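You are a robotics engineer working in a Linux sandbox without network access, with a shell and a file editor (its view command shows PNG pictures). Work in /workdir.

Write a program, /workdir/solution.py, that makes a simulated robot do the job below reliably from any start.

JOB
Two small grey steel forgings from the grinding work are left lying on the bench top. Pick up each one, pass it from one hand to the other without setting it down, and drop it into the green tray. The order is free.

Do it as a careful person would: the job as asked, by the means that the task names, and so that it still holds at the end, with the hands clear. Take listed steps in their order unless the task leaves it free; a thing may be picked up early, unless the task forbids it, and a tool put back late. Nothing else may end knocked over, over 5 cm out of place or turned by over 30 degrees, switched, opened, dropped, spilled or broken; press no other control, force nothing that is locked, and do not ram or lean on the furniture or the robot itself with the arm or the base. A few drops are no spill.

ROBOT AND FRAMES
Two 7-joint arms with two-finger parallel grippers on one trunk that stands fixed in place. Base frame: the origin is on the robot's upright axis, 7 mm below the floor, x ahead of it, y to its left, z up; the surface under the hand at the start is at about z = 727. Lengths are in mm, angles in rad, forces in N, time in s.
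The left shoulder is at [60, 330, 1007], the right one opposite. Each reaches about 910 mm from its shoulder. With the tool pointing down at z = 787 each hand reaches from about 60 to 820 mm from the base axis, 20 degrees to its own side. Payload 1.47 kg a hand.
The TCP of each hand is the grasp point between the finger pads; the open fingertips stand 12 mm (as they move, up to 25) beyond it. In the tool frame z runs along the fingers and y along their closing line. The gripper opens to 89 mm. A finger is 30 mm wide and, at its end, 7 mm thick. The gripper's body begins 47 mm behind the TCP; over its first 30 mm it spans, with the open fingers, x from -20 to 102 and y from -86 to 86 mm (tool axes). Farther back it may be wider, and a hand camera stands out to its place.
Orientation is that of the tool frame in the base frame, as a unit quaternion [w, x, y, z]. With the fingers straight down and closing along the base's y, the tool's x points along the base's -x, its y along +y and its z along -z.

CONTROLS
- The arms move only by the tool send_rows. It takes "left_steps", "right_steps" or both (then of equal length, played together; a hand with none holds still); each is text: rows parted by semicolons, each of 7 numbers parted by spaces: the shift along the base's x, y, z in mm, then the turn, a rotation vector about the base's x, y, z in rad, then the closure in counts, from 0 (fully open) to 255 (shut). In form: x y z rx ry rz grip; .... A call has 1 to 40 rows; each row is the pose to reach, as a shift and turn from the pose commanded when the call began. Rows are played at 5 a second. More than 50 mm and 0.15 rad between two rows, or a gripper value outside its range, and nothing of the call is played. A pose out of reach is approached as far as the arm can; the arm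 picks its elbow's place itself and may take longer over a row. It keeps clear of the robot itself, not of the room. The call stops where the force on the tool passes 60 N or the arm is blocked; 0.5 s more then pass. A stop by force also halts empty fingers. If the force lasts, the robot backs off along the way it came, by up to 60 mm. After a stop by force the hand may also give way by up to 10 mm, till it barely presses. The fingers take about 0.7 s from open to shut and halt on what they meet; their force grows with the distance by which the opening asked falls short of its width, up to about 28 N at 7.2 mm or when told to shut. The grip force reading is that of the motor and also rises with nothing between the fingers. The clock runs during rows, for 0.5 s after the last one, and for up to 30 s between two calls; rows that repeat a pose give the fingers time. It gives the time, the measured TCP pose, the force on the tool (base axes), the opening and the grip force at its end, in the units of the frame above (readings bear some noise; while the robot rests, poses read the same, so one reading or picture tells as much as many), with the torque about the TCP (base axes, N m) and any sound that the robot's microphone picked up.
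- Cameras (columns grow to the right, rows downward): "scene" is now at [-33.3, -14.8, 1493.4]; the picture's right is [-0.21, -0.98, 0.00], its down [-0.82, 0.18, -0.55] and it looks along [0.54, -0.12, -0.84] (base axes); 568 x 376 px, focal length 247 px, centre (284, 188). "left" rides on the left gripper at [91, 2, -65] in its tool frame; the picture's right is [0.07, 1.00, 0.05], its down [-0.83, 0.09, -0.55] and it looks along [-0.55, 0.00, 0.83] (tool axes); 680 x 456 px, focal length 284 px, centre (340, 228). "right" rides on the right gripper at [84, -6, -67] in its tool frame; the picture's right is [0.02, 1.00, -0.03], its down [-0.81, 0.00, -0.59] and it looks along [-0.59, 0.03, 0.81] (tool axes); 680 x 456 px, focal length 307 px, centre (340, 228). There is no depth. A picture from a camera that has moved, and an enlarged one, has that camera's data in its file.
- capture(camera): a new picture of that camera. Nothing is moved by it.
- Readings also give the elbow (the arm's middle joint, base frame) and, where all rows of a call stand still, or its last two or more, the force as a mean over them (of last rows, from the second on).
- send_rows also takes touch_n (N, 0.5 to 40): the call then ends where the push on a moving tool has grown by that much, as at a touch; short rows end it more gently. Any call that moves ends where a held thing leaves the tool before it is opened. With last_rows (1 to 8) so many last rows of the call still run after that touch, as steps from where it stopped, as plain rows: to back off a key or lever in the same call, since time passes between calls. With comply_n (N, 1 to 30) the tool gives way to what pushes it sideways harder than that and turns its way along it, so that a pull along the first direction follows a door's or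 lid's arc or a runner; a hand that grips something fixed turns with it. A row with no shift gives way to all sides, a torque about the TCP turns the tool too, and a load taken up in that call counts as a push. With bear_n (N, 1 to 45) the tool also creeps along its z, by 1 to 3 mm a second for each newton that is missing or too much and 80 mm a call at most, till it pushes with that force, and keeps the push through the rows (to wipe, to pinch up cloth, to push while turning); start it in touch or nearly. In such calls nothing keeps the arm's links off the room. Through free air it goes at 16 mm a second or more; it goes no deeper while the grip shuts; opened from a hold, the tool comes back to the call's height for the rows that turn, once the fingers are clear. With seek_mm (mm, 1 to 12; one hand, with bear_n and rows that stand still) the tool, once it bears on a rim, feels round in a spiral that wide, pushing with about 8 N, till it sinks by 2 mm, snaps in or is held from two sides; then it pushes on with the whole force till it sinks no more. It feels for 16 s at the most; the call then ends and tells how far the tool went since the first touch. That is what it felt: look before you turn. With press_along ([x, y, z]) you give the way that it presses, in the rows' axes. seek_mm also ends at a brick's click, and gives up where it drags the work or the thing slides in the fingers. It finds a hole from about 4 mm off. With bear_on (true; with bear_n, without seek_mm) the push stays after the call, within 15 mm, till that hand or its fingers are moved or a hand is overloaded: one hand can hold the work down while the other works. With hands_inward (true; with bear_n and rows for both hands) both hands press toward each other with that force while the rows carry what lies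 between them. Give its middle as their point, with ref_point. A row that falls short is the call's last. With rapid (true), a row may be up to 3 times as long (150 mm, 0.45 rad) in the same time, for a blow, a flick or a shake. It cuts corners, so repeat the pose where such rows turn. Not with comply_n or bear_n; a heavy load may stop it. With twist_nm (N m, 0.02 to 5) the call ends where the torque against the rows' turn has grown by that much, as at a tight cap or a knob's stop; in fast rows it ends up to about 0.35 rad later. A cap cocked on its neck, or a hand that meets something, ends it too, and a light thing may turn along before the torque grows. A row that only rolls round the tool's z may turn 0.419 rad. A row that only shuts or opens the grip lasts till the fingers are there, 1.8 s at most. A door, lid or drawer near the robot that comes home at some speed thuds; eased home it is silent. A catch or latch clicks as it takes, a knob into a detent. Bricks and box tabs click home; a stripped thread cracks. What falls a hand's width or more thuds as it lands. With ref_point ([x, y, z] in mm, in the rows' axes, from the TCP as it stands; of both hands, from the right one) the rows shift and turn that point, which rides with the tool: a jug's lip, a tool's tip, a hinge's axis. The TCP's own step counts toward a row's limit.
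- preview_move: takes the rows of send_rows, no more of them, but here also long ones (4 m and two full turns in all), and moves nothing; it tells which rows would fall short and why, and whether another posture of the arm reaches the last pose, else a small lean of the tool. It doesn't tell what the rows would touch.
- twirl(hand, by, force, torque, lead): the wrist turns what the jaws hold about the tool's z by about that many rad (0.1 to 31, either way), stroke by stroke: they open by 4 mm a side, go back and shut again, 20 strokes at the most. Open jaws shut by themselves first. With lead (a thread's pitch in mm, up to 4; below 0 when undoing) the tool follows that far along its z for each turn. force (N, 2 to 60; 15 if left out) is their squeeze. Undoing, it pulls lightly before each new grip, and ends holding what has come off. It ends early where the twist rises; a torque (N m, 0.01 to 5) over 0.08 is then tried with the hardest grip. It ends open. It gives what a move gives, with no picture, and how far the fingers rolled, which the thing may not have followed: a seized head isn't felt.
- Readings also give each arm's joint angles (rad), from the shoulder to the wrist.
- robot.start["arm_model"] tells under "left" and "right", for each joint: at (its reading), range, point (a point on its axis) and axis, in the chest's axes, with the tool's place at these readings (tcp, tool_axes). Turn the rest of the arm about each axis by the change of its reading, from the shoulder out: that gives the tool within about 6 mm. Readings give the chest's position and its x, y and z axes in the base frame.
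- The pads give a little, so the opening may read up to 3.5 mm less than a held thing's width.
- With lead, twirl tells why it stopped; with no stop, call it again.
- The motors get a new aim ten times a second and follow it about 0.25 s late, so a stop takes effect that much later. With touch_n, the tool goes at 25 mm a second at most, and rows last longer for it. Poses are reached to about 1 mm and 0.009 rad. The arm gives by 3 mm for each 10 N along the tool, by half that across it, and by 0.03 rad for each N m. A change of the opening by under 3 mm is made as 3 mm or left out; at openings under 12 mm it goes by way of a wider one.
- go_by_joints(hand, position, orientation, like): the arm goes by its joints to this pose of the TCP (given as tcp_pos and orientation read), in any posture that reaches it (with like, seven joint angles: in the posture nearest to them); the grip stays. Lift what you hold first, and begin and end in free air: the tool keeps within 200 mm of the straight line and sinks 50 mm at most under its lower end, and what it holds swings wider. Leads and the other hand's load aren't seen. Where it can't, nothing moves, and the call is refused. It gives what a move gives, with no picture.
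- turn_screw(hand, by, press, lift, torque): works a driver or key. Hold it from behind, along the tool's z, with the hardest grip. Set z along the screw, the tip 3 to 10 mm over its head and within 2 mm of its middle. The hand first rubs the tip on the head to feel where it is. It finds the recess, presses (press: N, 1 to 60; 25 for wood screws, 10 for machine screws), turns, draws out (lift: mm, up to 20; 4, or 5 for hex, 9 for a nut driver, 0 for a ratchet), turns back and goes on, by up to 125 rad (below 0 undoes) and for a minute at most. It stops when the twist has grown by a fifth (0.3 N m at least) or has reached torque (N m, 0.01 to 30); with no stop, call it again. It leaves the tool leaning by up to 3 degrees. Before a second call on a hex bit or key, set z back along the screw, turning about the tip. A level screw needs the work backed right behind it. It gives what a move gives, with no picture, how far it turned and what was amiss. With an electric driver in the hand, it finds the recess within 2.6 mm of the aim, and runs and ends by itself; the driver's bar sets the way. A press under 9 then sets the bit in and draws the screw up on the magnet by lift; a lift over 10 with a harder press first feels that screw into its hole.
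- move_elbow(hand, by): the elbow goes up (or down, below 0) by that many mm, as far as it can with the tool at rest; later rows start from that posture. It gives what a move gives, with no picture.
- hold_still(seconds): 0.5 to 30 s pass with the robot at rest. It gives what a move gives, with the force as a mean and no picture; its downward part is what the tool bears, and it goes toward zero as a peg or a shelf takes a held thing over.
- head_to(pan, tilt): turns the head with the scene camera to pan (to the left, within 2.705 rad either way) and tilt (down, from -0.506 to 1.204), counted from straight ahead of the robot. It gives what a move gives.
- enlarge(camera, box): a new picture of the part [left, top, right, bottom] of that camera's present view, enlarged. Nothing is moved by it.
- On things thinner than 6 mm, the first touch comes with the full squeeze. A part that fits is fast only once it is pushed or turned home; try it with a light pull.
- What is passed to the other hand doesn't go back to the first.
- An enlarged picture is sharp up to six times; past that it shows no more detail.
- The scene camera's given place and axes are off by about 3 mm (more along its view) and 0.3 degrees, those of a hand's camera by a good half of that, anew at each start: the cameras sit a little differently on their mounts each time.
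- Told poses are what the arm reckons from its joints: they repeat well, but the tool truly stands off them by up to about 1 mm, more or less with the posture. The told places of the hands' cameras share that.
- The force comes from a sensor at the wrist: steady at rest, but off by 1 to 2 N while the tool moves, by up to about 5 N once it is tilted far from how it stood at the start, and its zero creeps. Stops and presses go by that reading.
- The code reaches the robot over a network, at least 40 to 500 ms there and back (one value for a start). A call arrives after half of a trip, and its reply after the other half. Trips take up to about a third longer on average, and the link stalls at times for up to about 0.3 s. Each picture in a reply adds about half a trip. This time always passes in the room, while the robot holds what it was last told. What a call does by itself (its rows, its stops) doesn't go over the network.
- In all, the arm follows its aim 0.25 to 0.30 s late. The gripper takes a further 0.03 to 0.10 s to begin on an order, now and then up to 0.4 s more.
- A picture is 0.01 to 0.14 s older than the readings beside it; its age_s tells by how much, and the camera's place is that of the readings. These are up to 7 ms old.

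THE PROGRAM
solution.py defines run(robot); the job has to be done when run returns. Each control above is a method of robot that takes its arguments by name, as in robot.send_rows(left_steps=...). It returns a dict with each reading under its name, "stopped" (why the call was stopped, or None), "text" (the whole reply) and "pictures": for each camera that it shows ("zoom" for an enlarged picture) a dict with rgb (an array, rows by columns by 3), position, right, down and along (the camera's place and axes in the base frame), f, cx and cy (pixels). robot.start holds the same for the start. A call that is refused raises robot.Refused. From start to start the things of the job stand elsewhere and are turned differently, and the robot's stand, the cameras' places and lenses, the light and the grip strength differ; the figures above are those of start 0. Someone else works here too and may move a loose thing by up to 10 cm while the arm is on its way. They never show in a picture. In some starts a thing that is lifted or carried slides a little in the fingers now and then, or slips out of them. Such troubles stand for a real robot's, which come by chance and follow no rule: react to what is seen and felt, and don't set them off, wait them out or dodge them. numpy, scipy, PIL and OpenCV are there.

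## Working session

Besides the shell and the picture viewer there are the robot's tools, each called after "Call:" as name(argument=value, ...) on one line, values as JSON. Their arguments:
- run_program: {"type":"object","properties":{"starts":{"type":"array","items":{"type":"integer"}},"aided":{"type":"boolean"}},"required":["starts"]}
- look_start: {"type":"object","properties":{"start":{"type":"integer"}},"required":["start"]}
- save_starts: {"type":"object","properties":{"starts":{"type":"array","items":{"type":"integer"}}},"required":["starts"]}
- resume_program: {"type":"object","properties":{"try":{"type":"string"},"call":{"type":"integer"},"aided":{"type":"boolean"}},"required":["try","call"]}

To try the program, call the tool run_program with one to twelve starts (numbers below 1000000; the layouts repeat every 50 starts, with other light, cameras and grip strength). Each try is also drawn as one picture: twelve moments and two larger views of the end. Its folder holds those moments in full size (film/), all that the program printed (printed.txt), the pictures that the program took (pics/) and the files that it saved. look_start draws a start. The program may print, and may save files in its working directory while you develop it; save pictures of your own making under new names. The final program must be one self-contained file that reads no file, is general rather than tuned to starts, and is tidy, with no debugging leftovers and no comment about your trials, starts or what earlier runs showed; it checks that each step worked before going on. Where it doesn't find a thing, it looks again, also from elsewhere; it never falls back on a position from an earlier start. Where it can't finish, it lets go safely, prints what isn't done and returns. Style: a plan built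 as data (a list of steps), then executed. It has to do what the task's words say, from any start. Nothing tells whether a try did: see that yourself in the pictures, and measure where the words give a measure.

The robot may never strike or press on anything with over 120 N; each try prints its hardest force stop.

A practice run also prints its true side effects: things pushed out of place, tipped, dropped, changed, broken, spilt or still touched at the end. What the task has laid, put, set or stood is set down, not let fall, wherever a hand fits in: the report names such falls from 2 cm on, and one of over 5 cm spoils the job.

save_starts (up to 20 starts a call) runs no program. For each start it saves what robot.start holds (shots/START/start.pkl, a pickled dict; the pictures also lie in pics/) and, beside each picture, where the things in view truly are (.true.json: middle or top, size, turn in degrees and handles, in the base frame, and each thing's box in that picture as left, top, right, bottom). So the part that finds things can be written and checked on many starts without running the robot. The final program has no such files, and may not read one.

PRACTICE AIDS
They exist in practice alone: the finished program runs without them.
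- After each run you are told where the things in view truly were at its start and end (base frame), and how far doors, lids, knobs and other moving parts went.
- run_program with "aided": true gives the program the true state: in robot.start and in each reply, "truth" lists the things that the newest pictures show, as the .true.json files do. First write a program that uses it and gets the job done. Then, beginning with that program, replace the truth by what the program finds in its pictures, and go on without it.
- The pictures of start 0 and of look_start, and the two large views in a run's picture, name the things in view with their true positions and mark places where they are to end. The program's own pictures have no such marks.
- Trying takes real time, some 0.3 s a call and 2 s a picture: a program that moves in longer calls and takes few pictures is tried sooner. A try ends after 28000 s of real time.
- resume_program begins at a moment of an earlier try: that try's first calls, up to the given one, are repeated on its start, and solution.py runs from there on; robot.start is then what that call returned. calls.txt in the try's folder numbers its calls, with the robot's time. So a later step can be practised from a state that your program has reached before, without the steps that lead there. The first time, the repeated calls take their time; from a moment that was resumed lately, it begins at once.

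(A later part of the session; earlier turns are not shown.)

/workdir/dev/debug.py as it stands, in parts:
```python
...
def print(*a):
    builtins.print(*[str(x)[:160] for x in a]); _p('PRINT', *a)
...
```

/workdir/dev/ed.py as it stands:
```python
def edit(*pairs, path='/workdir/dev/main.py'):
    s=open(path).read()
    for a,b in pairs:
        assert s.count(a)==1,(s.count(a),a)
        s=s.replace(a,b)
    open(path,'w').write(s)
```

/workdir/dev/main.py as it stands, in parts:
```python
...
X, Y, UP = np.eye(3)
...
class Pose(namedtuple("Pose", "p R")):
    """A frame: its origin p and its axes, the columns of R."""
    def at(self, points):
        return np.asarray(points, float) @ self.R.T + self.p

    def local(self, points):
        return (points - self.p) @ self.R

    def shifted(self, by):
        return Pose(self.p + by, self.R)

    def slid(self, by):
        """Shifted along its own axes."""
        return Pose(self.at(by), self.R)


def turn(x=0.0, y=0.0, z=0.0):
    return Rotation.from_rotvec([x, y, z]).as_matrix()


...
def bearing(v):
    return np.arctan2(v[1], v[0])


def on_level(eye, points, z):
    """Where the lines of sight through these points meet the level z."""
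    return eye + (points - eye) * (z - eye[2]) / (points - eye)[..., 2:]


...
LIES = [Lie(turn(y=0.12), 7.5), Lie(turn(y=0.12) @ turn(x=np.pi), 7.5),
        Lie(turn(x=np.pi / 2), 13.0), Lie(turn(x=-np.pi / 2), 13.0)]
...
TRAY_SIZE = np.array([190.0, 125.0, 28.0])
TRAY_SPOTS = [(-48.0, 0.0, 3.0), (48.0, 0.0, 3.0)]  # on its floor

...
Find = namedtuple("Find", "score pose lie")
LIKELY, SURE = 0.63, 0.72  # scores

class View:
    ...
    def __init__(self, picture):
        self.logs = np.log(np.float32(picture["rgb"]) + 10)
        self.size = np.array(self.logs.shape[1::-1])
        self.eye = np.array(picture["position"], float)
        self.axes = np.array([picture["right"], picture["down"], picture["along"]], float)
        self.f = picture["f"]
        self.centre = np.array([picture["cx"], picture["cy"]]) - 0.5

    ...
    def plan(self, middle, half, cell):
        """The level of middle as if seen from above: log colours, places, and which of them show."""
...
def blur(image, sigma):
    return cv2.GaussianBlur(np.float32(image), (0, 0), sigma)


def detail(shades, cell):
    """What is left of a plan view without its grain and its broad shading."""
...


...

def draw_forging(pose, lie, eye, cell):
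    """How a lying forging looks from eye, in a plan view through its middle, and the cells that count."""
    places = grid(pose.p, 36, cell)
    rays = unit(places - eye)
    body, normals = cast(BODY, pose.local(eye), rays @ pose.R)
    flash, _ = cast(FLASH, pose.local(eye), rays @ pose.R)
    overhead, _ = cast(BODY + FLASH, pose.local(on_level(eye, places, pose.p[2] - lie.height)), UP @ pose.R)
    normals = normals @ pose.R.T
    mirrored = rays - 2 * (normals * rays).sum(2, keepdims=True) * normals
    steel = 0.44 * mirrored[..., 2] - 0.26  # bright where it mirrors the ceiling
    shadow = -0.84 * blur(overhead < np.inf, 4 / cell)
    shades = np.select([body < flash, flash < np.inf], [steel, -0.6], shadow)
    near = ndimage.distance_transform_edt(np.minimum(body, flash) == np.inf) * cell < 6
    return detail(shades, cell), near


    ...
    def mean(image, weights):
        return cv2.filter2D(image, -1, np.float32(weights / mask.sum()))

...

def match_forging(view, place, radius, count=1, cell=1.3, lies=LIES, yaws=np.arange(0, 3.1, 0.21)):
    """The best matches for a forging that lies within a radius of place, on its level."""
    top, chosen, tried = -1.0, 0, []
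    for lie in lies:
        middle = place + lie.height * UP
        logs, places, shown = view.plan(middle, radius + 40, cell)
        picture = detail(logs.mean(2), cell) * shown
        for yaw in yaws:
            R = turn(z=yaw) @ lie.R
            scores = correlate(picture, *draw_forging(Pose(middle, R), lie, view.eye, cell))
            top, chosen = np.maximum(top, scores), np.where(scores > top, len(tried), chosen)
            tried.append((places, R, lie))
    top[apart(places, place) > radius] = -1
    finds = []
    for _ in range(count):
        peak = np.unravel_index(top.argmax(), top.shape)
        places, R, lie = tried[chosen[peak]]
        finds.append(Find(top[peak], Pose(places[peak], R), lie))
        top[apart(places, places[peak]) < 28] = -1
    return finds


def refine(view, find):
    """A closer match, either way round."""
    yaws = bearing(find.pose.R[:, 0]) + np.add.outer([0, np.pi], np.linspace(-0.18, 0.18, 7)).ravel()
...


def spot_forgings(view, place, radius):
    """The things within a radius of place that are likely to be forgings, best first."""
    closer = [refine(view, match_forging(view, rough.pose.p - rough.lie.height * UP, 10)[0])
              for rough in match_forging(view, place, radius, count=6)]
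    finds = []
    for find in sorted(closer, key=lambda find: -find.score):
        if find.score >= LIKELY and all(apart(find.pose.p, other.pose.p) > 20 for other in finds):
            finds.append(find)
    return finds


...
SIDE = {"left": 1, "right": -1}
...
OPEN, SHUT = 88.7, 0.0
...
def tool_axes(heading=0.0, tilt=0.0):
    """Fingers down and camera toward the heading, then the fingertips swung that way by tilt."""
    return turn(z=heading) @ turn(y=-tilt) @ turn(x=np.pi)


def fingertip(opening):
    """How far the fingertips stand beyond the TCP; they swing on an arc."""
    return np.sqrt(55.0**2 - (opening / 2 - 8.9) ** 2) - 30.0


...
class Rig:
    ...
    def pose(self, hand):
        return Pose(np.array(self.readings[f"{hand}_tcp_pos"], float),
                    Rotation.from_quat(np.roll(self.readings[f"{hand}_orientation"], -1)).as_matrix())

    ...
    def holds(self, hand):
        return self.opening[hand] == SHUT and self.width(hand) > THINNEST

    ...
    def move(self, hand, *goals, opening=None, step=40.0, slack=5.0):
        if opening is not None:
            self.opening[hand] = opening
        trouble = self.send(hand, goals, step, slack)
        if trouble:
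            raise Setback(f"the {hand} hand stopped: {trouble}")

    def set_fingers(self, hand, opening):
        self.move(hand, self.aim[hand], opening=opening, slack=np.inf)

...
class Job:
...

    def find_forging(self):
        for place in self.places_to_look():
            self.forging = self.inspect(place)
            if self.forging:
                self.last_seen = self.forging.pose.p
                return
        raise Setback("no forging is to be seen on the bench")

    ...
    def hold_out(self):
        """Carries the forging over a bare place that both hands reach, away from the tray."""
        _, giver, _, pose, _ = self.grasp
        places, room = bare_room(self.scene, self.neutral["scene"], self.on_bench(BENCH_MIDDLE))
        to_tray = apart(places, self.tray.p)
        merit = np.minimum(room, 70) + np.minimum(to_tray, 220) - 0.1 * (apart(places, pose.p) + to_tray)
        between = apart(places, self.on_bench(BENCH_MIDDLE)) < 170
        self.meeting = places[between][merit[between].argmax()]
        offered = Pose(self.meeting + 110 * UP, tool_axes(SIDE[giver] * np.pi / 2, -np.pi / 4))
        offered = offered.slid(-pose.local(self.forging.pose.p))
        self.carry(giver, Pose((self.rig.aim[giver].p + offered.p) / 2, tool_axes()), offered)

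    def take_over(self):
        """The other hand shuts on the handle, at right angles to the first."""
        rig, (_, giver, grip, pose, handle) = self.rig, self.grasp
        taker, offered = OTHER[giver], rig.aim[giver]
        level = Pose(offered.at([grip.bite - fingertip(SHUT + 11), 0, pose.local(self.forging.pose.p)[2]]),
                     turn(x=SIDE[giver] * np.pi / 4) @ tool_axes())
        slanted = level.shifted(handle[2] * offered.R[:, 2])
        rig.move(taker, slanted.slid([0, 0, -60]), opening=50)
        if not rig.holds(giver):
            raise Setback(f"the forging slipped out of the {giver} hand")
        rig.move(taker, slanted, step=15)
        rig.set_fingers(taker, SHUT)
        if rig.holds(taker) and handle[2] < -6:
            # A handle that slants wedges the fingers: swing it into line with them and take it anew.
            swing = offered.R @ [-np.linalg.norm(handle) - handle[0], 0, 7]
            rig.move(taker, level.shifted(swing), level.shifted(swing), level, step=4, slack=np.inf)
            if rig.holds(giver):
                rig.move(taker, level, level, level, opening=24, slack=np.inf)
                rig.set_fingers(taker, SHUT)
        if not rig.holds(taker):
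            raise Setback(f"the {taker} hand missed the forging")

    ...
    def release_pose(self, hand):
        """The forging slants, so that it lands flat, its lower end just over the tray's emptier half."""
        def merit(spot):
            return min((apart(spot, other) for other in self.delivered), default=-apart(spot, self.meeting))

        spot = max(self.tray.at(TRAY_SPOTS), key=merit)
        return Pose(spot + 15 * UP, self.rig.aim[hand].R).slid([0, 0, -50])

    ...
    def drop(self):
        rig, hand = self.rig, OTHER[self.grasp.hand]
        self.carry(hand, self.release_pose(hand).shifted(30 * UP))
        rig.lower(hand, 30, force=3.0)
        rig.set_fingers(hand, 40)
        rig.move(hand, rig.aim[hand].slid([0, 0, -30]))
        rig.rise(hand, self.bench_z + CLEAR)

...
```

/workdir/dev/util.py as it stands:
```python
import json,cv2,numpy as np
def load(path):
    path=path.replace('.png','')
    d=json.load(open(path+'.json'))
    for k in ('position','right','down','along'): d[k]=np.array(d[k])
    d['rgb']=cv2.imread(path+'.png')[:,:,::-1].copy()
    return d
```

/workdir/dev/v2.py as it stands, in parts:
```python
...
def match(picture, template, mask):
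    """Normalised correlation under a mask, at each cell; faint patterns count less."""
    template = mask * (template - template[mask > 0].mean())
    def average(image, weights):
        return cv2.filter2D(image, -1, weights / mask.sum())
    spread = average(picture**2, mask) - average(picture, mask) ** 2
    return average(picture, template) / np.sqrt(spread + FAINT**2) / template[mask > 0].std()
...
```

Call:
run_program(starts=[20,21,22,23,24,25], aided=true)

```text
start 20: the program ran to its end; ended at 195 s after 70 calls; force stops 0; side effects: none; picture: runs/010_start20/film.png
truly, at the start (base frame, mm): rocker forging middle [819.0, 163.0, 721.0], turned -49.0 degrees; green tray for ground parts middle [441.0, -85.0, 728.0], turned 97.0 degrees; rocker forging middle [786.0, 69.0, 721.0], turned 15.0 degrees; flat file middle [529.0, 166.0, 722.0], turned -111.0 degrees; left work glove middle [647.0, 241.0, 720.0]; taped finger guard middle [510.0, 350.0, 722.0], turned 13.0 degrees; blue tray for rough parts middle [589.0, -55.0, 728.0], turned -82.0 degrees; spanner middle [660.0, 394.0, 718.0], turned 10.0 degrees; blackened wad of tape middle [700.0, 54.0, 722.0], turned -107.0 degrees; taped finger guard middle [718.0, -106.0, 722.0], turned 17.0 degrees; mobile phone middle [800.0, 278.0, 742.0], turned -101.0 degrees; taped finger guard middle [720.0, -45.0, 722.0], turned 117.0 degrees; orange tape roll middle [803.0, 302.0, 726.0], turned -84.0 degrees; blackened wad of tape middle [760.0, -134.0, 723.0], turned -84.0 degrees; right work glove middle [811.0, -217.0, 720.0]; brown tape roll middle [859.0, 382.0, 738.0], turned -84.0 degrees
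truly, at the end (base frame, mm): rocker forging middle [450.0, -150.0, 725.0], turned 87.0 degrees; green tray for ground parts middle [442.0, -101.0, 728.0], turned 97.0 degrees; rocker forging middle [439.0, -64.0, 725.0], turned 80.0 degrees; taped finger guard middle [510.0, 350.0, 722.0], turned 13.0 degrees; flat file middle [529.0, 166.0, 722.0], turned -111.0 degrees; spanner middle [660.0, 394.0, 718.0], turned 10.0 degrees; left bench drawer middle [361.0, 515.0, 604.0], slid to 0.0 (shut 0.0, open 280.0); left work glove middle [647.0, 241.0, 720.0]; folded lime sack middle [725.0, 538.0, 718.0], its own corners [[575.0, 593.0, 715.0], [575.0, 592.0, 716.0], [577.0, 592.0, 719.0], [578.0, 593.0, 721.0]], 26% lying open
truly, parts that move: left bench drawer slides from 0 (shut) to 280 (open) mm: 0 at the start, 0 to 0 on the way, 0 at the end; right bench drawer slides from 0 (shut) to 280 (open) mm: 0 at the start, 0 to 0 on the way, 0 at the end; phone side key slides from 0 (shut) to 1 (open) mm: -0 at the start, -0 to -0 on the way, -0 at the end

start 21: the program ran to its end; ended at 166 s after 67 calls; force stops 0; side effects: none; picture: runs/010_start21/film.png
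truly, at the start (base frame, mm): rocker forging middle [783.0, 31.0, 720.0], turned -48.0 degrees; green tray for ground parts middle [323.0, -176.0, 727.0], turned 163.0 degrees; rocker forging middle [752.0, -66.0, 720.0], turned 4.0 degrees; blue tray for rough parts middle [529.0, -155.0, 727.0], turned -103.0 degrees; flat file middle [496.0, 121.0, 720.0], turned -88.0 degrees; taped finger guard middle [667.0, -219.0, 721.0], turned 16.0 degrees; blackened wad of tape middle [689.0, -261.0, 722.0], turned -94.0 degrees; taped finger guard middle [559.0, 215.0, 721.0], turned -8.0 degrees; right work glove middle [724.0, -352.0, 719.0]; taped finger guard middle [665.0, -151.0, 721.0], turned 74.0 degrees; left work glove middle [647.0, 129.0, 719.0]; taped finger guard middle [757.0, -244.0, 721.0], turned -36.0 degrees; spanner middle [672.0, 268.0, 717.0], turned -14.0 degrees; blackened wad of tape middle [676.0, -30.0, 721.0], turned -61.0 degrees
truly, at the end (base frame, mm): rocker forging middle [271.0, -178.0, 724.0], turned 85.0 degrees; green tray for ground parts middle [323.0, -177.0, 727.0], turned 163.0 degrees; rocker forging middle [365.0, -173.0, 724.0], turned -98.0 degrees; taped finger guard middle [559.0, 215.0, 721.0], turned -8.0 degrees; flat file middle [496.0, 121.0, 720.0], turned -88.0 degrees; left bench drawer middle [417.0, 452.0, 603.0], slid to 0.0 (shut 0.0, open 280.0); blue tray for rough parts middle [529.0, -155.0, 727.0], turned -103.0 degrees; spanner middle [672.0, 268.0, 717.0], turned -14.0 degrees; right work glove middle [724.0, -352.0, 719.0]; blackened wad of tape middle [689.0, -261.0, 722.0], turned -94.0 degrees; taped finger guard middle [667.0, -219.0, 721.0], turned 16.0 degrees; folded lime sack middle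 [779.0, 406.0, 717.0], its own corners [[642.0, 488.0, 714.0], [642.0, 487.0, 715.0], [644.0, 487.0, 718.0], [645.0, 488.0, 720.0]], 26% lying open; taped finger guard middle [665.0, -151.0, 721.0], turned 74.0 degrees; taped finger guard middle [757.0, -244.0, 721.0], turned -36.0 degrees; left work glove middle [647.0, 129.0, 719.0]
truly, parts that move: left bench drawer slides from 0 (shut) to 280 (open) mm: 0 at the start, 0 to 0 on the way, 0 at the end; red stop button on the bench box slides from 0 (shut) to 4 (open) mm: -0 at the start, -0 to -0 on the way, -0 at the end; green start button on the bench box slides from 0 (shut) to 4 (open) mm: -0 at the start, -0 to -0 on the way, -0 at the end; phone side key slides from 0 (shut) to 1 (open) mm: -0 at the start, -0 to -0 on the way, -0 at the end; right bench drawer slides from 0 (shut) to 280 (open) mm: 0 at the start, 0 to 0 on the way, 0 at the end

start 22: the program ran to its end; ended at 194 s after 83 calls; force stops 0; side effects: none; picture: runs/010_start22/film.png
truly, at the start (base frame, mm): rocker forging middle [757.0, 125.0, 730.0], turned -31.0 degrees; green tray for ground parts middle [369.0, -231.0, 736.0], turned -67.0 degrees; rocker forging middle [714.0, 34.0, 730.0], turned 9.0 degrees; red stop button on the bench box middle [517.0, 831.0, 783.0], slid to -0.0 (shut 0.0, open 4.0); green start button on the bench box middle [570.0, 831.0, 783.0], slid to -0.0 (shut 0.0, open 4.0); blue tray for rough parts middle [488.0, -74.0, 736.0], turned -73.0 degrees; folded lime sack middle [702.0, 507.0, 726.0], its own corners [[559.0, 577.0, 723.0], [559.0, 576.0, 725.0], [561.0, 576.0, 727.0], [562.0, 578.0, 729.0]], 26% lying open; spanner middle [553.0, 383.0, 726.0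], turned -1.0 degrees; left bench drawer middle [338.0, 522.0, 612.0], slid to 0.0 (shut 0.0, open 280.0); blackened wad of tape middle [666.0, -165.0, 731.0], turned -90.0 degrees; taped finger guard middle [652.0, -118.0, 730.0], turned 30.0 degrees; taped finger guard middle [614.0, -55.0, 730.0], turned 68.0 degrees; taped finger guard middle [459.0, 307.0, 730.0], turned -3.0 degrees
truly, at the end (base frame, mm): rocker forging middle [395.0, -296.0, 734.0], turned 87.0 degrees; green tray for ground parts middle [373.0, -237.0, 736.0], turned -69.0 degrees; rocker forging middle [363.0, -218.0, 734.0], turned 85.0 degrees; taped finger guard middle [459.0, 307.0, 730.0], turned -3.0 degrees; spanner middle [553.0, 383.0, 726.0], turned -1.0 degrees; flat file middle [415.0, 197.0, 730.0], turned -76.0 degrees; left work glove middle [593.0, 219.0, 729.0]; folded lime sack middle [702.0, 507.0, 726.0], its own corners [[559.0, 577.0, 723.0], [559.0, 576.0, 725.0], [561.0, 576.0, 727.0], [562.0, 578.0, 729.0]], 26% lying open; left bench drawer middle [338.0, 522.0, 612.0], slid to 0.0 (shut 0.0, open 280.0); right work glove middle [709.0, -253.0, 729.0]; blackened wad of tape middle [666.0, -165.0, 731.0], turned -90.0 degrees; mobile phone middle [750.0, 241.0, 751.0], turned -107.0 degrees; orange tape roll middle [755.0, 265.0, 734.0], turned -90.0 degrees; blue tray for rough parts middle [488.0, -74.0, 736.0], turned -73.0 degrees; phone side key middle [749.0, 201.0, 751.0], slid to -0.0 (shut 0.0, open 1.0); brown tape roll middle [814.0, 344.0, 746.0], turned -93.0 degrees
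truly, parts that move: red stop button on the bench box slides from 0 (shut) to 4 (open) mm: -0 at the start, -0 to -0 on the way, -0 at the end; green start button on the bench box slides from 0 (shut) to 4 (open) mm: -0 at the start, -0 to -0 on the way, -0 at the end; left bench drawer slides from 0 (shut) to 280 (open) mm: 0 at the start, 0 to 0 on the way, 0 at the end; phone side key slides from 0 (shut) to 1 (open) mm: -0 at the start, -0 to -0 on the way, -0 at the end; right bench drawer slides from 0 (shut) to 280 (open) mm: 0 at the start, 0 to 0 on the way, 0 at the end
Setback: the left hand stopped: it fell short

start 23: the program ran to its end; ended at 205 s after 86 calls; force stops 0; side effects: none; picture: runs/010_start23/film.png
truly, at the start (base frame, mm): rocker forging middle [798.0, 122.0, 731.0], turned -34.0 degrees; green tray for ground parts middle [362.0, -99.0, 737.0], turned 103.0 degrees; rocker forging middle [748.0, 25.0, 731.0], turned 8.0 degrees; blackened wad of tape middle [697.0, -174.0, 732.0], turned -91.0 degrees; right work glove middle [738.0, -262.0, 730.0]; taped finger guard middle [736.0, -133.0, 732.0], turned -29.0 degrees; taped finger guard middle [693.0, -73.0, 732.0], turned 59.0 degrees; blue tray for rough parts middle [520.0, -67.0, 737.0], turned -83.0 degrees; taped finger guard middle [775.0, -77.0, 732.0], turned -99.0 degrees; flat file middle [454.0, 209.0, 731.0], turned -104.0 degrees; taped finger guard middle [532.0, 266.0, 732.0], turned -26.0 degrees; blackened wad of tape middle [640.0, 77.0, 731.0], turned -81.0 degrees; left work glove middle [631.0, 212.0, 730.0]
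truly, at the end (base frame, mm): rocker forging middle [379.0, -163.0, 735.0], turned 84.0 degrees; green tray for ground parts middle [365.0, -103.0, 737.0], turned 102.0 degrees; rocker forging middle [358.0, -86.0, 735.0], turned 90.0 degrees; flat file middle [454.0, 209.0, 731.0], turned -104.0 degrees; taped finger guard middle [532.0, 266.0, 732.0], turned -26.0 degrees; spanner middle [652.0, 365.0, 727.0], turned -3.0 degrees; left bench drawer middle [380.0, 520.0, 614.0], slid to 0.0 (shut 0.0, open 280.0); left work glove middle [631.0, 212.0, 730.0]; folded lime sack middle [744.0, 498.0, 727.0], its own corners [[602.0, 571.0, 724.0], [602.0, 570.0, 726.0], [604.0, 569.0, 728.0], [606.0, 571.0, 731.0]], 26% lying open; right work glove middle [738.0, -262.0, 730.0]; blackened wad of tape middle [697.0, -174.0, 732.0], turned -91.0 degrees; blue tray for rough parts middle [520.0, -67.0, 737.0], turned -83.0 degrees
truly, parts that move: left bench drawer slides from 0 (shut) to 280 (open) mm: 0 at the start, 0 to 0 on the way, 0 at the end; phone side key slides from 0 (shut) to 1 (open) mm: -0 at the start, -0 to -0 on the way, -0 at the end; right bench drawer slides from 0 (shut) to 280 (open) mm: 0 at the start, 0 to 0 on the way, 0 at the end
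Setback: the left hand stopped: it fell short

start 24: the program ran to its end; ended at 165 s after 67 calls; force stops 0; side effects: none; picture: runs/010_start24/film.png
truly, at the start (base frame, mm): rocker forging middle [805.0, 8.0, 726.0], turned -52.0 degrees; green tray for ground parts middle [335.0, -105.0, 732.0], turned -163.0 degrees; rocker forging middle [770.0, -85.0, 726.0], turned 3.0 degrees; flat file middle [487.0, 109.0, 726.0], turned -81.0 degrees; blue tray for rough parts middle [563.0, -151.0, 732.0], turned -95.0 degrees; taped finger guard middle [667.0, -235.0, 726.0], turned -8.0 degrees; blackened wad of tape middle [704.0, -279.0, 727.0], turned -95.0 degrees; taped finger guard middle [658.0, -173.0, 726.0], turned 78.0 degrees; right work glove middle [737.0, -371.0, 724.0]; taped finger guard middle [596.0, 218.0, 726.0], turned -25.0 degrees; left work glove middle [669.0, 111.0, 724.0]; taped finger guard middle [779.0, -222.0, 726.0], turned -51.0 degrees; blackened wad of tape middle [693.0, -71.0, 726.0], turned -136.0 degrees; spanner middle [679.0, 262.0, 722.0], turned -8.0 degrees
truly, at the end (base frame, mm): rocker forging middle [292.0, -139.0, 730.0], turned 87.0 degrees; green tray for ground parts middle [335.0, -105.0, 732.0], turned -163.0 degrees; rocker forging middle [374.0, -72.0, 730.0], turned -101.0 degrees; left bench drawer middle [445.0, 438.0, 608.0], slid to 0.0 (shut 0.0, open 280.0); taped finger guard middle [596.0, 218.0, 726.0], turned -25.0 degrees; flat file middle [487.0, 109.0, 726.0], turned -81.0 degrees; spanner middle [679.0, 262.0, 722.0], turned -8.0 degrees; taped finger guard middle [667.0, -235.0, 726.0], turned -8.0 degrees; blue tray for rough parts middle [563.0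, -151.0, 732.0], turned -95.0 degrees; blackened wad of tape middle [704.0, -279.0, 727.0], turned -95.0 degrees; right work glove middle [737.0, -371.0, 724.0]; taped finger guard middle [658.0, -173.0, 726.0], turned 78.0 degrees; folded lime sack middle [806.0, 386.0, 722.0], its own corners [[670.0, 471.0, 719.0], [670.0, 470.0, 720.0], [672.0, 469.0, 723.0], [673.0, 471.0, 725.0]], 26% lying open
truly, parts that move: left bench drawer slides from 0 (shut) to 280 (open) mm: 0 at the start, 0 to 0 on the way, 0 at the end; phone side key slides from 0 (shut) to 1 (open) mm: -0 at the start, -0 to -0 on the way, -0 at the end; right bench drawer slides from 0 (shut) to 280 (open) mm: 0 at the start, 0 to 0 on the way, 0 at the end

start 25: the program ran to its end; ended at 171 s after 70 calls; force stops 0; side effects: none; picture: runs/010_start25/film.png
truly, at the start (base frame, mm): rocker forging middle [789.0, 94.0, 718.0], turned -54.0 degrees; green tray for ground parts middle [323.0, -148.0, 724.0], turned 145.0 degrees; rocker forging middle [749.0, -15.0, 718.0], turned 9.0 degrees; flat file middle [486.0, 188.0, 718.0], turned -64.0 degrees; blue tray for rough parts middle [527.0, -101.0, 724.0], turned -91.0 degrees; taped finger guard middle [551.0, 252.0, 718.0], turned 23.0 degrees; left work glove middle [629.0, 170.0, 717.0]; taped finger guard middle [659.0, -103.0, 718.0], turned 115.0 degrees; taped finger guard middle [676.0, -175.0, 718.0], turned 20.0 degrees; blackened wad of tape middle [669.0, 17.0, 718.0], turned -99.0 degrees; spanner middle [631.0, 329.0, 714.0], turned -1.0 degrees; blackened wad of tape middle [701.0, -215.0, 719.0], turned -90.0 degrees; taped finger guard middle [747.0, -134.0, 718.0], turned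 -118.0 degrees; right bench drawer middle [376.0, -55.0, 601.0], slid to 0.0 (shut 0.0, open 280.0); mobile phone middle [786.0, 191.0, 739.0], turned -107.0 degrees
truly, at the end (base frame, mm): rocker forging middle [286.0, -135.0, 722.0], turned 73.0 degrees; green tray for ground parts middle [323.0, -148.0, 724.0], turned 145.0 degrees; rocker forging middle [359.0, -157.0, 722.0], turned -98.0 degrees; flat file middle [486.0, 188.0, 718.0], turned -64.0 degrees; taped finger guard middle [551.0, 252.0, 718.0], turned 23.0 degrees; spanner middle [631.0, 329.0, 714.0], turned -1.0 degrees; left bench drawer middle [375.0, 475.0, 601.0], slid to 0.0 (shut 0.0, open 280.0); folded lime sack middle [739.0, 457.0, 714.0], its own corners [[596.0, 529.0, 711.0], [596.0, 527.0, 713.0], [598.0, 527.0, 715.0], [599.0, 529.0, 718.0]], 26% lying open; left work glove middle [629.0, 170.0, 717.0]; right work glove middle [743.0, -303.0, 717.0]; red stop button on the bench box middle [555.0, 782.0, 771.0], slid to -0.0 (shut 0.0, open 4.0); blue tray for rough parts middle [527.0, -101.0, 724.0], turned -91.0 degrees; blackened wad of tape middle [701.0, -215.0, 719.0], turned -90.0 degrees; taped finger guard middle [676.0, -175.0, 718.0], turned 20.0 degrees
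truly, parts that move: right bench drawer slides from 0 (shut) to 280 (open) mm: 0 at the start, 0 to 0 on the way, 0 at the end; left bench drawer slides from 0 (shut) to 280 (open) mm: 0 at the start, 0 to 0 on the way, 0 at the end; red stop button on the bench box slides from 0 (shut) to 4 (open) mm: -0 at the start, -0 to -0 on the way, -0 at the end; green start button on the bench box slides from 0 (shut) to 4 (open) mm: -0 at the start, -0 to -0 on the way, -0 at the end; phone side key slides from 0 (shut) to 1 (open) mm: -0 at the start, -0 to -0 on the way, -0 at the end
```

```bash
cd /workdir && python dev/brief.py runs/010_*
```

```text
010_start20 
    (.84F .67f) (.87F .85F) (.85F .84F) r(.87F) L26 t0.35 dz-0.6 h[-7 0 21] w16.3/0N w16.0/4N w16.3/3N c[1 0 42] T(.79F) 
    (.67f) (.90F) (.88F .63f) r(.86F) L26 t0.37 dz0.0 h[-8 0 22] w16.7/0N w16.7/5N w16.7/2N c[1 0 39] T(.82F .81F)
010_start21 
    (.81F .70f) (.85F .82F) (.88F .85F) r(.86F) R26 t0.17 dz-0.7 h[-7 0 20] w13.7/1N c[2 -1 39] T(.79F) 
    (.70f) (.91F) (.89F) r(.87F) L26 t0.37 dz2.7 h[-8 0 20] w16.4/0N w14.0/6N w14.0/1N c[0 -1 40] T(.78F .76F)
010_start22 
    (.85F .84F) (.91F .89F) (.90F .74f) r(.84F) L26 t0.10 dz-0.3 h[-9 0 20] w13.3/1N c[-1 -0 35] T(.79F) 
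    (.83F) (.91F) (.92F .63f) r(.87F) L26 t0.10 dz-0.1 h[-9 -1 20] 
   !! hold_out Setback: the left hand stopped: it fell short 
    (.81F) (.85F) r(.81F) L26 t0.10 dz-1.1 h[-8 -1 20] w11.1/3N c[-1 1 36] T(.82F .75F)
010_start23 
    (.84F .72f) (.89F .86F) (.90F .72f) r(.86F) L26 t0.25 dz0.0 h[-9 0 19] w15.6/1N w14.0/2N w14.0/1N c[-1 0 34] T(.80F) 
    (.71f .63f) (.91F) (.90F .65f) r(.90F) L26 t0.28 dz-2.6 h[-9 -1 20] 
   !! hold_out Setback: the left hand stopped: it fell short 
    (.76F) (.89F) r(.84F) L26 t0.10 dz-0.4 h[-9 -0 19] w13.3/1N c[-0 -0 35] T(.82F .78F)
010_start24 
    (.83F .68f) (.88F .85F) (.91F .88F) r(.88F) R26 t0.20 dz-2.5 h[-11 0 19] w11.2/3N c[-1 -1 35] T(.76F) 
    (.69f) (.90F) (.91F) r(.91F) L26 t0.55 dz-0.4 h[-9 -0 20] w15.1/1N w11.5/6N w11.2/2N c[0 -0 34] T(.77F .76F)
010_start25 
    (.86F .69f) (.85F .84F) (.88F .79f) r(.87F) R26 t0.25 dz-0.1 h[-9 -1 20] w15.2/0N w15.2/5N w15.2/2N c[1 -1 37] T(.79F) 
    (.69f) (.91F) (.90F) r(.89F) L26 t0.33 dz-2.3 h[-10 1 20] w16.8/2N w16.8/7N w16.4/4N c[2 0 39] T(.80F .78F)
```

```bash
cd /workdir && grep -B3 -A12 "PRINT" runs/010_start22/log.txt | cut -c1-200; grep -h "meeting" runs/010_*/log.txt | tr '\n' ' '; grep -B3 "PRINT" runs/010_start23/log.txt | cut -c1-200; echo; grep -h "0.6[345]f" runs/010_*/log.txt | cut -c1-200; grep -A11 "^drop" runs/010_start20/log.txt | cut -c1-220; grep -A11 "^drop" runs/010_start22/log.txt | tail -12| cut -c1-220
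```

```text
hold_out
  #48 118.2 send_rows left [732.4  97.  830.8] w 25.9 88.8 F [0.4, -0.2, -0.9]  [('left hand out of reach, approached as far as the arm can', 'row 7 (row 7: the arm is stretched; short by 2.0 mm and 0
        T in left [-9.2 -0.7 19.5] ('rocke', [722.0, 95.0, 812.0], 9.0, 17)
PRINT Setback: the left hand stopped: it fell short
back_out
  #49 119.4 send_rows left [711.5  55.8 823.4] w 25.9 88.8 F [0.3, -0.3, -0.9]  
        T in left [-8.5 -0.3 19.4] ('rocke', [703.0, 56.0, 804.0], 1.0, 13)
  #50 125.4 send_rows left [713.1  55.4 752. ] w 25.9 88.8 F [0.4, 0.2, 0.3] stopped in row 27 (left hand): the force on the tool changed by as much as was asked; the commanded pose now lies on the ro
        T in left [-9.2  0.2 20. ] ('rocke', [704.0, 55.0, 732.0], 2.0, 13)
  #51 126.4 send_rows left [712.   55.4 751.8] w 38.1 88.8 F [0.5, -0.1, -0.4]  
        T in left [-10.1   0.2  21.8] ('rocke', [702.0, 55.0, 730.0], 1.0, 4)
  #52 127.7 send_rows left [712.5  55.8 853.7] w 38.1 88.8 F [0.1, 0.2, -0.4]  
  #53 130.6 go_by_joints left [429.5 430.2 959.6] w 38.1 88.8 F [0.3, 0.7, -0.4]  
clear_hands
find_tray
  #54 131.7 head_to right [ 430.3 -428.9  959.8] w 38.1 88.8 F [-0.7, -0.2, -0.5]  
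      meeting [548.  108.  714.2]       meeting [544.  116.  714.2]       meeting [536.   20.  713.3]       meeting [536.   20.  713.1]       meeting [604.   24.  723.4]       meeting [676.   20.  723.3]       meeting [668.    4.  723.8]       meeting [524.  100.  723.8]       meeting [560.   16.  716.9]       meeting [564.   16.  716.9]       meeting [520.   68.  709.8]       meeting [540.   68.  709.8] hold_out
  #51 127.0 send_rows left [779.9 106.3 829.6] w 26.1 88.5 F [-0.1, 0.0, -0.7]  [('left hand out of reach, approached as far as the arm can', 'row 4 (row 4: the arm is stretched; short by 7.0 mm and 0
        T in left [-9.1 -1.2 19.6] ('rocke', [774.0, 109.0, 809.0], -17.0, 15)
PRINT Setback: the left hand stopped: it fell short

      spot_forgings 5.6s 0.88F [816.3 162.3 721.7] -47; 0.63f [800.3 258.5 721.7] 3 0.88 0.60 0.63 0.32 0.36 0.30
      spot_forgings 5.7s 0.92F [756.5 125.  730.9] -32; 0.63f [747.8 222.5 730.9] 0 0.92 0.37 0.57 0.63 0.38 0.53
      spot_forgings 7.2s 0.71f [797.7 125.  731.3] -13; 0.63f [ 608.3 -128.9  731.3] 99 0.63 0.61 0.71 0.59 0.58 0.57
      spot_forgings 6.1s 0.90F [797.7 122.8 731.3] -35; 0.65f [788.9 211.7 731.3] -3 0.90 0.58 0.35 0.43 0.54 0.65
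drop
  #29 83.5 send_rows right [435.8 -72.6 797.2] w 51.3 11.2 F [-0.3, 0.1, -0.6]  
        T in right [ 0.1 -0.3 41.6] ('rocke', [436.0, -43.0, 768.0], 90.0, 45)
  #30 87.2 send_rows right [435.7 -72.5 769.7] w 51.3 11.2 F [0.2, 0.4, 0.3] stopped in row 11 (right hand): the force on the tool changed by as much as was asked; the commanded pose now lies on the row's line, as far al
        T in right [ 0.1  0.2 41.9] ('rocke', [436.0, -43.0, 740.0], 90.0, 45)
  #31 88.9 send_rows right [435.2 -73.2 769. ] w 51.3 40.5 F [-0.1, 0.3, -0.4]  
        T in right [ 1.7  7.  42.6] ('rocke', [437.0, -48.0, 734.0], 90.0, 29)
  #32 90.2 send_rows right [434.7 -94.4 790.6] w 51.3 40.5 F [-0.1, 0.6, -0.3]  
        T ('rocke', [437.0, -52.0, 726.0], 81.0, 4)
  #33 91.7 send_rows right [434.4 -94.2 843.8] w 51.3 40.5 F [-0.2, 0.4, -0.3]  
check_tray
  #34 94.4 send_rows right [431.  -92.7 853.4] w 51.3 88.7 F [-0.1, 1.2, 0.0]  
--
drop
  #63 176.6 send_rows right [ 447.4 -167.7  797. ] w 51.3 11.2 F [-0.3, 0.6, -0.2]  
        T in right [ 0.5 -0.5 40.1] ('rocke', [448.0, -139.0, 769.0], 90.0, 45)
  #64 179.9 send_rows right [ 447.6 -167.3  768.2] w 51.3 11.2 F [0.0, 1.0, 1.3]  
        T in right [ 0.3  0.1 40. ] ('rocke', [448.0, -139.0, 740.0], 90.0, 45)
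  #65 181.6 send_rows right [ 447.7 -167.4  767.6] w 51.3 40.1 F [-0.8, 1.6, 1.7]  
        T in right [ 0.1  7.2 40.3] ('green', [442.0, -99.0, 728.0], 97.0, 0) ('rocke', [439.0, -65.0, 726.0], 80.0, 4) ('rocke', [448.0, -144.0, 734.0], 92.0, 30)
  #66 182.9 send_rows right [ 447.2 -189.4  788.7] w 51.3 40.5 F [0.2, 0.7, -0.2]  
        T ('green', [442.0, -101.0, 728.0], 97.0, 0) ('rocke', [439.0, -64.0, 725.0], 80.0, 7) ('rocke', [450.0, -150.0, 725.0], 87.0, 7)
  #67 184.3 send_rows right [ 447.7 -188.7  844.7] w 51.3 40.5 F [-0.3, 0.6, -0.1]  
check_tray
  #68 187.0 send_rows right [430.3 -92.8 852.8] w 51.3 88.7 F [-0.2, 0.8, -0.3]  
drop
  #76 178.9 send_rows right [ 390.2 -311.4  807.6] w 51.1 11.1 F [-1.1, -0.5, -0.9]  
        T in right [-1.3  0.9 35.4] ('rocke', [389.0, -287.0, 782.0], 89.0, 46)
  #77 181.9 send_rows right [ 390.  -310.9  777.2] w 51.1 11.1 F [-1.2, -0.4, -0.5]  
        T in right [-1.   0.3 35.4] ('rocke', [389.0, -286.0, 752.0], 89.0, 46)
  #78 183.1 send_rows right [ 391.2 -312.1  778.5] w 51.1 40.3 F [-1.5, -0.6, 3.9]  
        T in right [-0.2  7.4 35.8] ('green', [373.0, -236.0, 736.0], -69.0, 0) ('rocke', [363.0, -216.0, 734.0], 86.0, 7) ('rocke', [391.0, -292.0, 748.0], 88.0, 44)
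  #79 183.9 send_rows right [ 390.  -332.6  798.9] w 51.1 40.0 F [-1.3, -0.3, 0.1]  
        T ('green', [373.0, -237.0, 736.0], -69.0, 0) ('rocke', [363.0, -218.0, 734.0], 85.0, 7) ('rocke', [395.0, -296.0, 734.0], 87.0, 6)
  #80 184.9 send_rows right [ 389.2 -333.   853.9] w 51.1 40.0 F [-1.0, -1.0, 0.3]  
        T ('rocke', [395.0, -296.0, 734.0], 87.0, 7)
check_tray
```

```bash
cd /workdir && cat > dev/pics.py <<'E'
import re,glob,ast,numpy as np
def pictures(d):
    """yields step, png, truth forgings (latest known), tray, bench z"""
    P=sorted(glob.glob(d+'/pics/*.png'))[3:]; i=0; step=''; F=[]; tray=None
    L=open(d+'/log.txt').read()
    zt=float(re.search(r'floor (\S+)',L)[1])
    allT=[ast.literal_eval(x) for x in re.findall(r"\('(?:rocke|green)'.*?\)",L)]
    F=[np.array(t[1]) for t in allT if t[0]=='rocke' and t[1][2]<zt+18]
    for l in L.split('\n'):
        if l and l[0]!=' ' and not l.startswith('PRINT'): step=l
        if re.match(r'  #\d+ (capture|enlarge)',l):
            yield step,P[i],F,[np.array(t[1]) for t in allT if t[0]=='green'][0],zt; i+=1
E
cat > /tmp/h.py <<'E'
import sys,time,glob; sys.path.insert(0,'dev')
from util import load; from pics import *
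import cv2
src=open('dev/main.py').read()
def variant(rep):
    s=src
    for a,b in rep: assert a in s,a; s=s.replace(a,b)
    g={}; exec(s,g); return g
import pickle,os
M=variant([])
if not os.path.exists('/tmp/h.pkl'):
    C=[]
    for d in sorted(glob.glob('runs/0[01][09]_*')):
      for step,z,F,tray,zt in pictures(d):
        if step not in('find_forging','check_tray') or 'zoom' in z: continue
        v=M['View'](load(z)); pl=M['on_level'](v.eye,v.eye+v.axes[2],zt)
        for f in M['match_forging'](v,pl,180 if step=='find_forging' else 110,count=7):
            dd=min(np.linalg.norm(f.pose.p[:2]-c[:2]) for c in F)
            if dd<6 and f.score>.55: C.append((z,np.r_[f.pose.p[:2],pl[2]],1 if step=='find_forging' else 2,f.score))
            elif dd>25: C.append((z,np.r_[f.pose.p[:2],pl[2]],0,f.score))
    pickle.dump(C,open('/tmp/h.pkl','wb'))
C=pickle.load(open('/tmp/h.pkl','rb'))
np.set_printoptions(precision=2,suppress=True,linewidth=200)
G=[sorted([c for c in C if c[2]==1],key=lambda c:c[3])[:8],sorted([c for c in C if c[2]==2],key=lambda c:c[3])[:8],sorted([c for c in C if c[2]==0],key=lambda c:-c[3])[:24]]
ims=[np.uint8(np.clip(np.exp(M['View'](load(c[0])).plan(c[1]+[0,0,7.5],50,.5)[0])-10,0,255))[:,:,::-1] for g in G for c in g]
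cv2.imwrite('/tmp/m.png',np.vstack([np.hstack(ims[i:i+8]) for i in range(0,40,8)]))
for rep in eval(sys.argv[1]):
    M=variant(rep); print(rep)
    for g in G:
        S=[]
        for c in g:
            v=M['View'](load(c[0]))
            f=M['refine'](v,M['match_forging'](v,c[1],8,yaws=np.arange(0,6.2,.21))[0])
            S.append('%.2f'%f.score+'FfSs'[[l is f.lie for l in M['LIES']].index(True)])
        print('   ',*sorted(S)[-10:])
E
timeout 570 python /tmp/h.py "[[],[('shades, 7 / cell','shades, 4 / cell')],[('shades, 7 / cell','shades, 3 / cell'),('0.04**2','0.03**2')]]"
```

```text
[]
    0.76F 0.85F 0.86F 0.87F 0.87F 0.89F 0.90F 0.91F
    0.75F 0.75F 0.76F 0.79F 0.79F 0.79F 0.80F 0.81F
    0.43S 0.44f 0.50F 0.51S 0.52S 0.54F 0.54F 0.55S 0.55f 0.57f
[('shades, 7 / cell', 'shades, 4 / cell')]
    0.74F 0.78F 0.81F 0.82F 0.83F 0.85F 0.86F 0.89F
    0.68F 0.71F 0.71F 0.73F 0.75F 0.76F 0.77F 0.77F
    0.38F 0.38f 0.38s 0.39f 0.39s 0.40F 0.41f 0.41s 0.50S 0.51S
[('shades, 7 / cell', 'shades, 3 / cell'), ('0.04**2', '0.03**2')]
    0.71F 0.73F 0.76F 0.78F 0.79F 0.81F 0.83F 0.87F
    0.62F 0.67F 0.67F 0.68F 0.70F 0.72F 0.74F 0.74F
    0.32S 0.33F 0.34S 0.35s 0.36f 0.37f 0.37s 0.37s 0.46S 0.46S
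```

View /tmp/m.png

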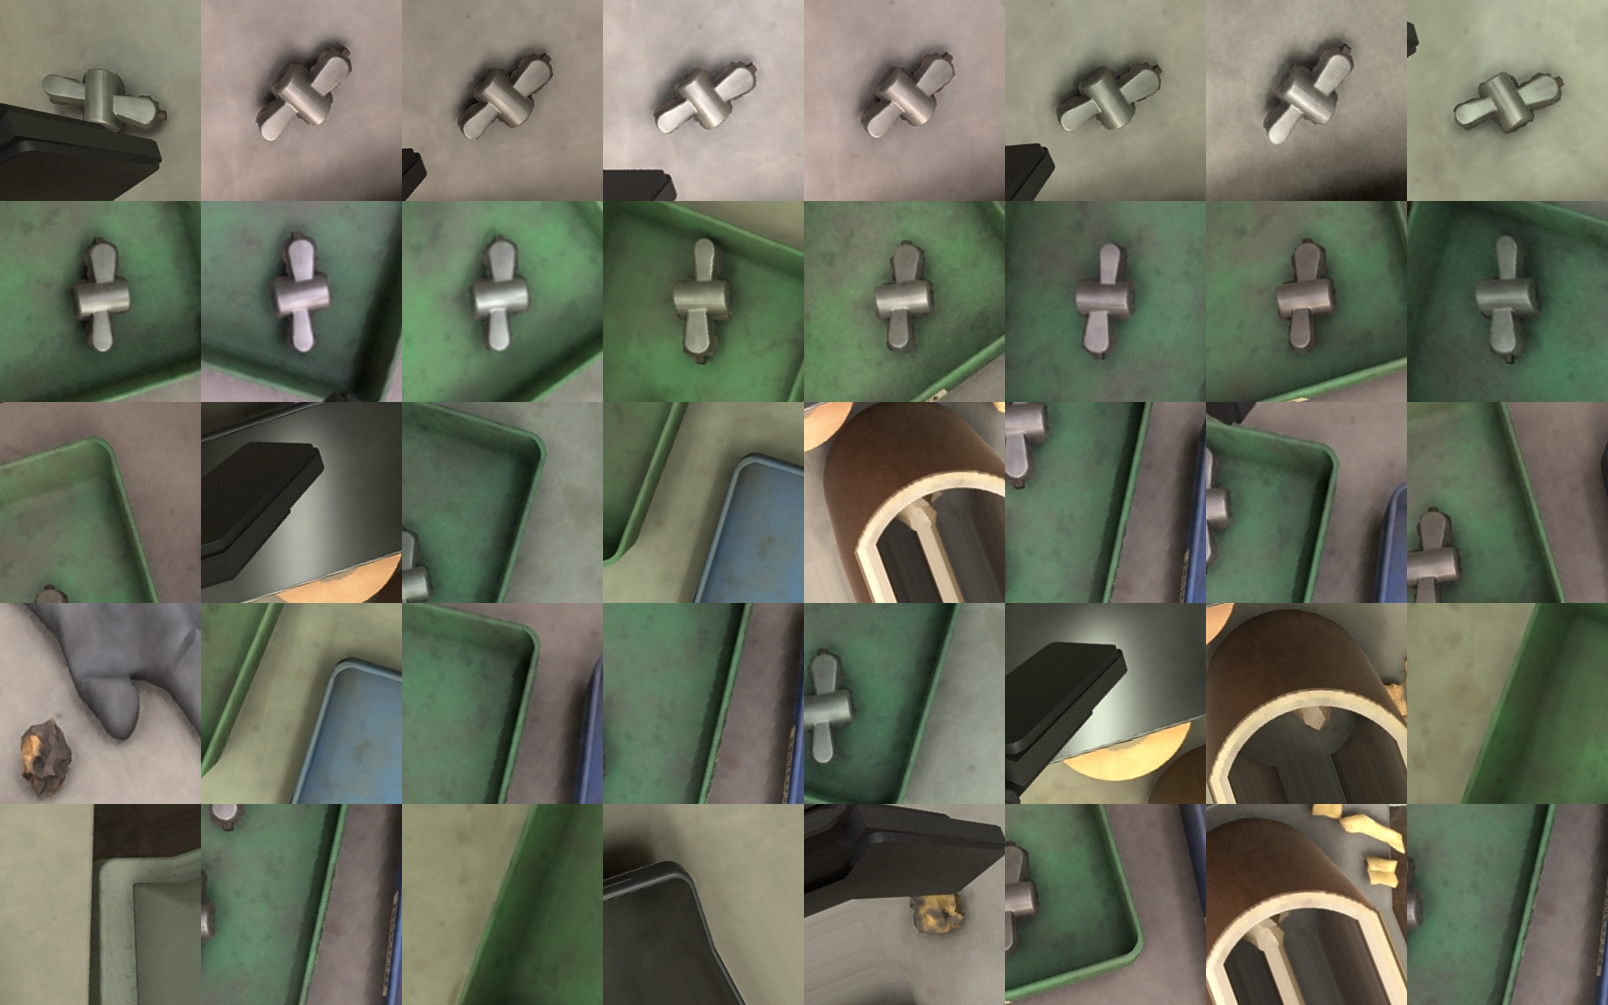

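```bash
cd /workdir/dev && python - <<'E'
from ed import edit
edit(
('''def detail(shades, cell):
    """What is left of a plan view without its grain and its broad shading."""
    return blur(shades, 0.9 / cell) - blur(shades, 7 / cell)
''','''def detail(shades, cell, distance):
    """A plan view without its grain and its broad shading; from afar, coarser features are kept."""
    return blur(shades, 0.9 / cell) - blur(shades, np.interp(distance, (200, 1000), (4.5, 7)) / cell)
'''),
('''def draw_forging(pose, lie, eye, cell):
    """How a lying forging looks from eye, in a plan view through its middle, and the cells that count."""
''','''def draw_forging(pose, lie, eye, cell, ground):
    """A plan view of a forging as seen from eye, on a ground of that shade, and the cells that count."""
'''),
("shadow = -0.84 * blur(","shadow = ground - 0.84 * blur("),
("return detail(shades, cell), near","return detail(shades, cell, np.linalg.norm(pose.p - eye)), near"),
('''        picture = detail(logs.mean(2), cell) * shown
''','''        picture = detail(logs.mean(2), cell, np.linalg.norm(middle - view.eye)) * shown
        ground = np.clip(np.median(logs) - view.light, -1, 0)
'''),
("lie, view.eye, cell))","lie, view.eye, cell, ground))"),
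('''        self.size = np.array(''','''        self.light = np.percentile(self.logs, 70)  # about the shade of the bench top
        self.size = np.array('''),
('''def match_forging(view, place, radius, count=1, cell=1.3, lies=LIES, yaws=np.arange(0, 3.1, 0.21)):''','''def match_forging(view, place, radius, lies, yaws, cell, count=1):'''),
('''    """A closer match, either way round."""
    yaws = bearing(find.pose.R[:, 0]) + np.add.outer([0, np.pi], np.linspace(-0.18, 0.18, 7)).ravel()
    return match_forging(view, find.pose.p - find.lie.height * UP, 10, cell=0.9, lies=[find.lie], yaws=yaws)[0]
''','''    """The best match close to a rough one, on any face and either way round."""
    def closer(find, lies, turns, cell):
        foot = find.pose.p - find.lie.height * UP
        return match_forging(view, foot, 10, lies, bearing(find.pose.R[:, 0]) + turns, cell)[0]

    turns = np.linspace(-0.42, 0.42, 5)
    find = closer(find, LIES, np.r_[turns, turns + np.pi], 1.3)
    return closer(find, [find.lie], turns / 4, 0.9)
'''),
('''    closer = [refine(view, match_forging(view, rough.pose.p - rough.lie.height * UP, 10)[0])
              for rough in match_forging(view, place, radius, count=6)]
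    finds = []
    for find in sorted(closer, key=lambda find: -find.score):
''','''    rough = match_forging(view, place, radius, LIES, np.linspace(0, 2 * np.pi, 29, endpoint=False), 1.3, count=8)
    finds = []
    for find in sorted((refine(view, find) for find in rough), key=lambda find: -find.score):
'''),
("LIKELY, SURE = 0.63, 0.72","LIKELY, SURE = 0.6, 0.67"),
("TRAY_SPOTS = [(-48.0, 0.0, 3.0), (48.0, 0.0, 3.0)]","TRAY_SPOTS = [(-40.0, 0.0, 3.0), (40.0, 0.0, 3.0)]"),
("Pose(spot + 15 * UP, self.rig.aim[hand].R).slid([0, 0, -50])","Pose(spot + 40 * UP, self.rig.aim[hand].R).slid([0, 0, -17])"),
("rig.set_fingers(hand, 40)","rig.set_fingers(hand, 32)"),
("< 170\n","< 150\n"),
('''        _, giver, _, pose, _ = self.grasp
''','''        _, giver, _, pose, handle = self.grasp
'''),
('''        offered = Pose(self.meeting + 110 * UP, tool_axes(SIDE[giver] * np.pi / 2, -np.pi / 4))
''','''        slant = np.clip(np.arctan2(-handle[2], -handle[0]), 0, 0.45)  # more would bring the hands too close
        offered = Pose(self.meeting + 100 * UP, tool_axes(SIDE[giver] * np.pi / 2, slant - np.pi / 4))
'''),
("Pose((self.rig.aim[giver].p + offered.p) / 2, tool_axes()), offered)","Pose(offered.p, tool_axes(0, 0.35)), offered)"),
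('''        level = Pose(offered.at([grip.bite - fingertip(SHUT + 11), 0, pose.local(self.forging.pose.p)[2]]),
                     turn(x=SIDE[giver] * np.pi / 4) @ tool_axes())
        slanted = level.shifted(handle[2] * offered.R[:, 2])
        rig.move(taker, slanted.slid([0, 0, -60]), opening=50)
''','''        taking = Pose(self.meeting + 100 * UP, turn(x=SIDE[giver] * np.pi / 4) @ tool_axes())
        slanted = taking.slid([0, taking.R[:, 1] @ offered.R @ handle, grip.bite - grip.seat - 25])
        rig.move(taker, slanted.slid([0, 0, -60]), opening=40)
'''),
('''        if rig.holds(taker) and handle[2] < -6:
            # A handle that slants wedges the fingers: swing it into line with them and take it anew.
            swing = offered.R @ [-np.linalg.norm(handle) - handle[0], 0, 7]
            rig.move(taker, level.shifted(swing), level.shifted(swing), level, step=4, slack=np.inf)
            if rig.holds(giver):
                rig.move(taker, level, level, level, opening=24, slack=np.inf)
                rig.set_fingers(taker, SHUT)
''',''),
)
E
cd .. ; cat > /tmp/h.py <<'E'
import sys,time,glob,pickle; sys.path.insert(0,'dev')
from util import load; import numpy as np
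src=open('dev/main.py').read()
def variant(rep):
    s=src
    for a,b in rep: assert a in s,a; s=s.replace(a,b)
    g={}; exec(s,g); return g
C=pickle.load(open('/tmp/h.pkl','rb')); Z=pickle.load(open('/tmp/c.pkl','rb'))
G=[sorted([c for c in C if c[2]==1],key=lambda c:c[3])[:8],sorted([c for c in C if c[2]==2],key=lambda c:c[3])[:8],sorted([c for c in C if c[2]==0],key=lambda c:-c[3])[:24],sorted([c for c in Z if c[2]==1],key=lambda c:c[3])[:10],sorted([c for c in Z if c[2]==0 and c[1][0]<930],key=lambda c:-c[3])[:16]]
for rep in eval(sys.argv[1]):
    M=variant(rep); print(rep)
    for g in G:
        S=[]
        for c in g:
            v=M['View'](load(c[0]))
            f=M['refine'](v,M['match_forging'](v,c[1],8,M['LIES'],np.arange(0,3.1,.26),1.3)[0])
            S.append('%.2f'%f.score+'FfSs'[[l is f.lie for l in M['LIES']].index(True)])
        print('   ',*sorted(S)[-10:])
E
python /tmp/h.py "[[],[('view.light, -1, 0','view.light, 0, 0')]]"
```

```text
[]
    0.74F 0.80F 0.82F 0.84F 0.85F 0.86F 0.86F 0.88F
    0.79F 0.79F 0.79F 0.81F 0.84F 0.84F 0.88F 0.88F
    0.43s 0.44s 0.45s 0.47S 0.47s 0.48S 0.49S 0.50S 0.56S 0.60S
    0.78F 0.79F 0.79F 0.79F 0.80F 0.80F 0.81F 0.82F 0.82F 0.84F
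    0.39s 0.40s 0.43S 0.44s 0.48s 0.49s 0.53s 0.54s 0.55s 0.58S
[('view.light, -1, 0', 'view.light, 0, 0')]
    0.75F 0.79F 0.82F 0.83F 0.84F 0.86F 0.86F 0.90F
    0.69F 0.71F 0.72F 0.72F 0.72F 0.75F 0.78F 0.78F
    0.41F 0.41f 0.42F 0.42s 0.43F 0.44F 0.46S 0.50S 0.51S 0.53S
    0.78F 0.78F 0.78F 0.80F 0.80F 0.80F 0.81F 0.82F 0.83F 0.83F
    0.46f 0.47f 0.47f 0.47f 0.48s 0.49f 0.52s 0.55s 0.55s 0.58S
```

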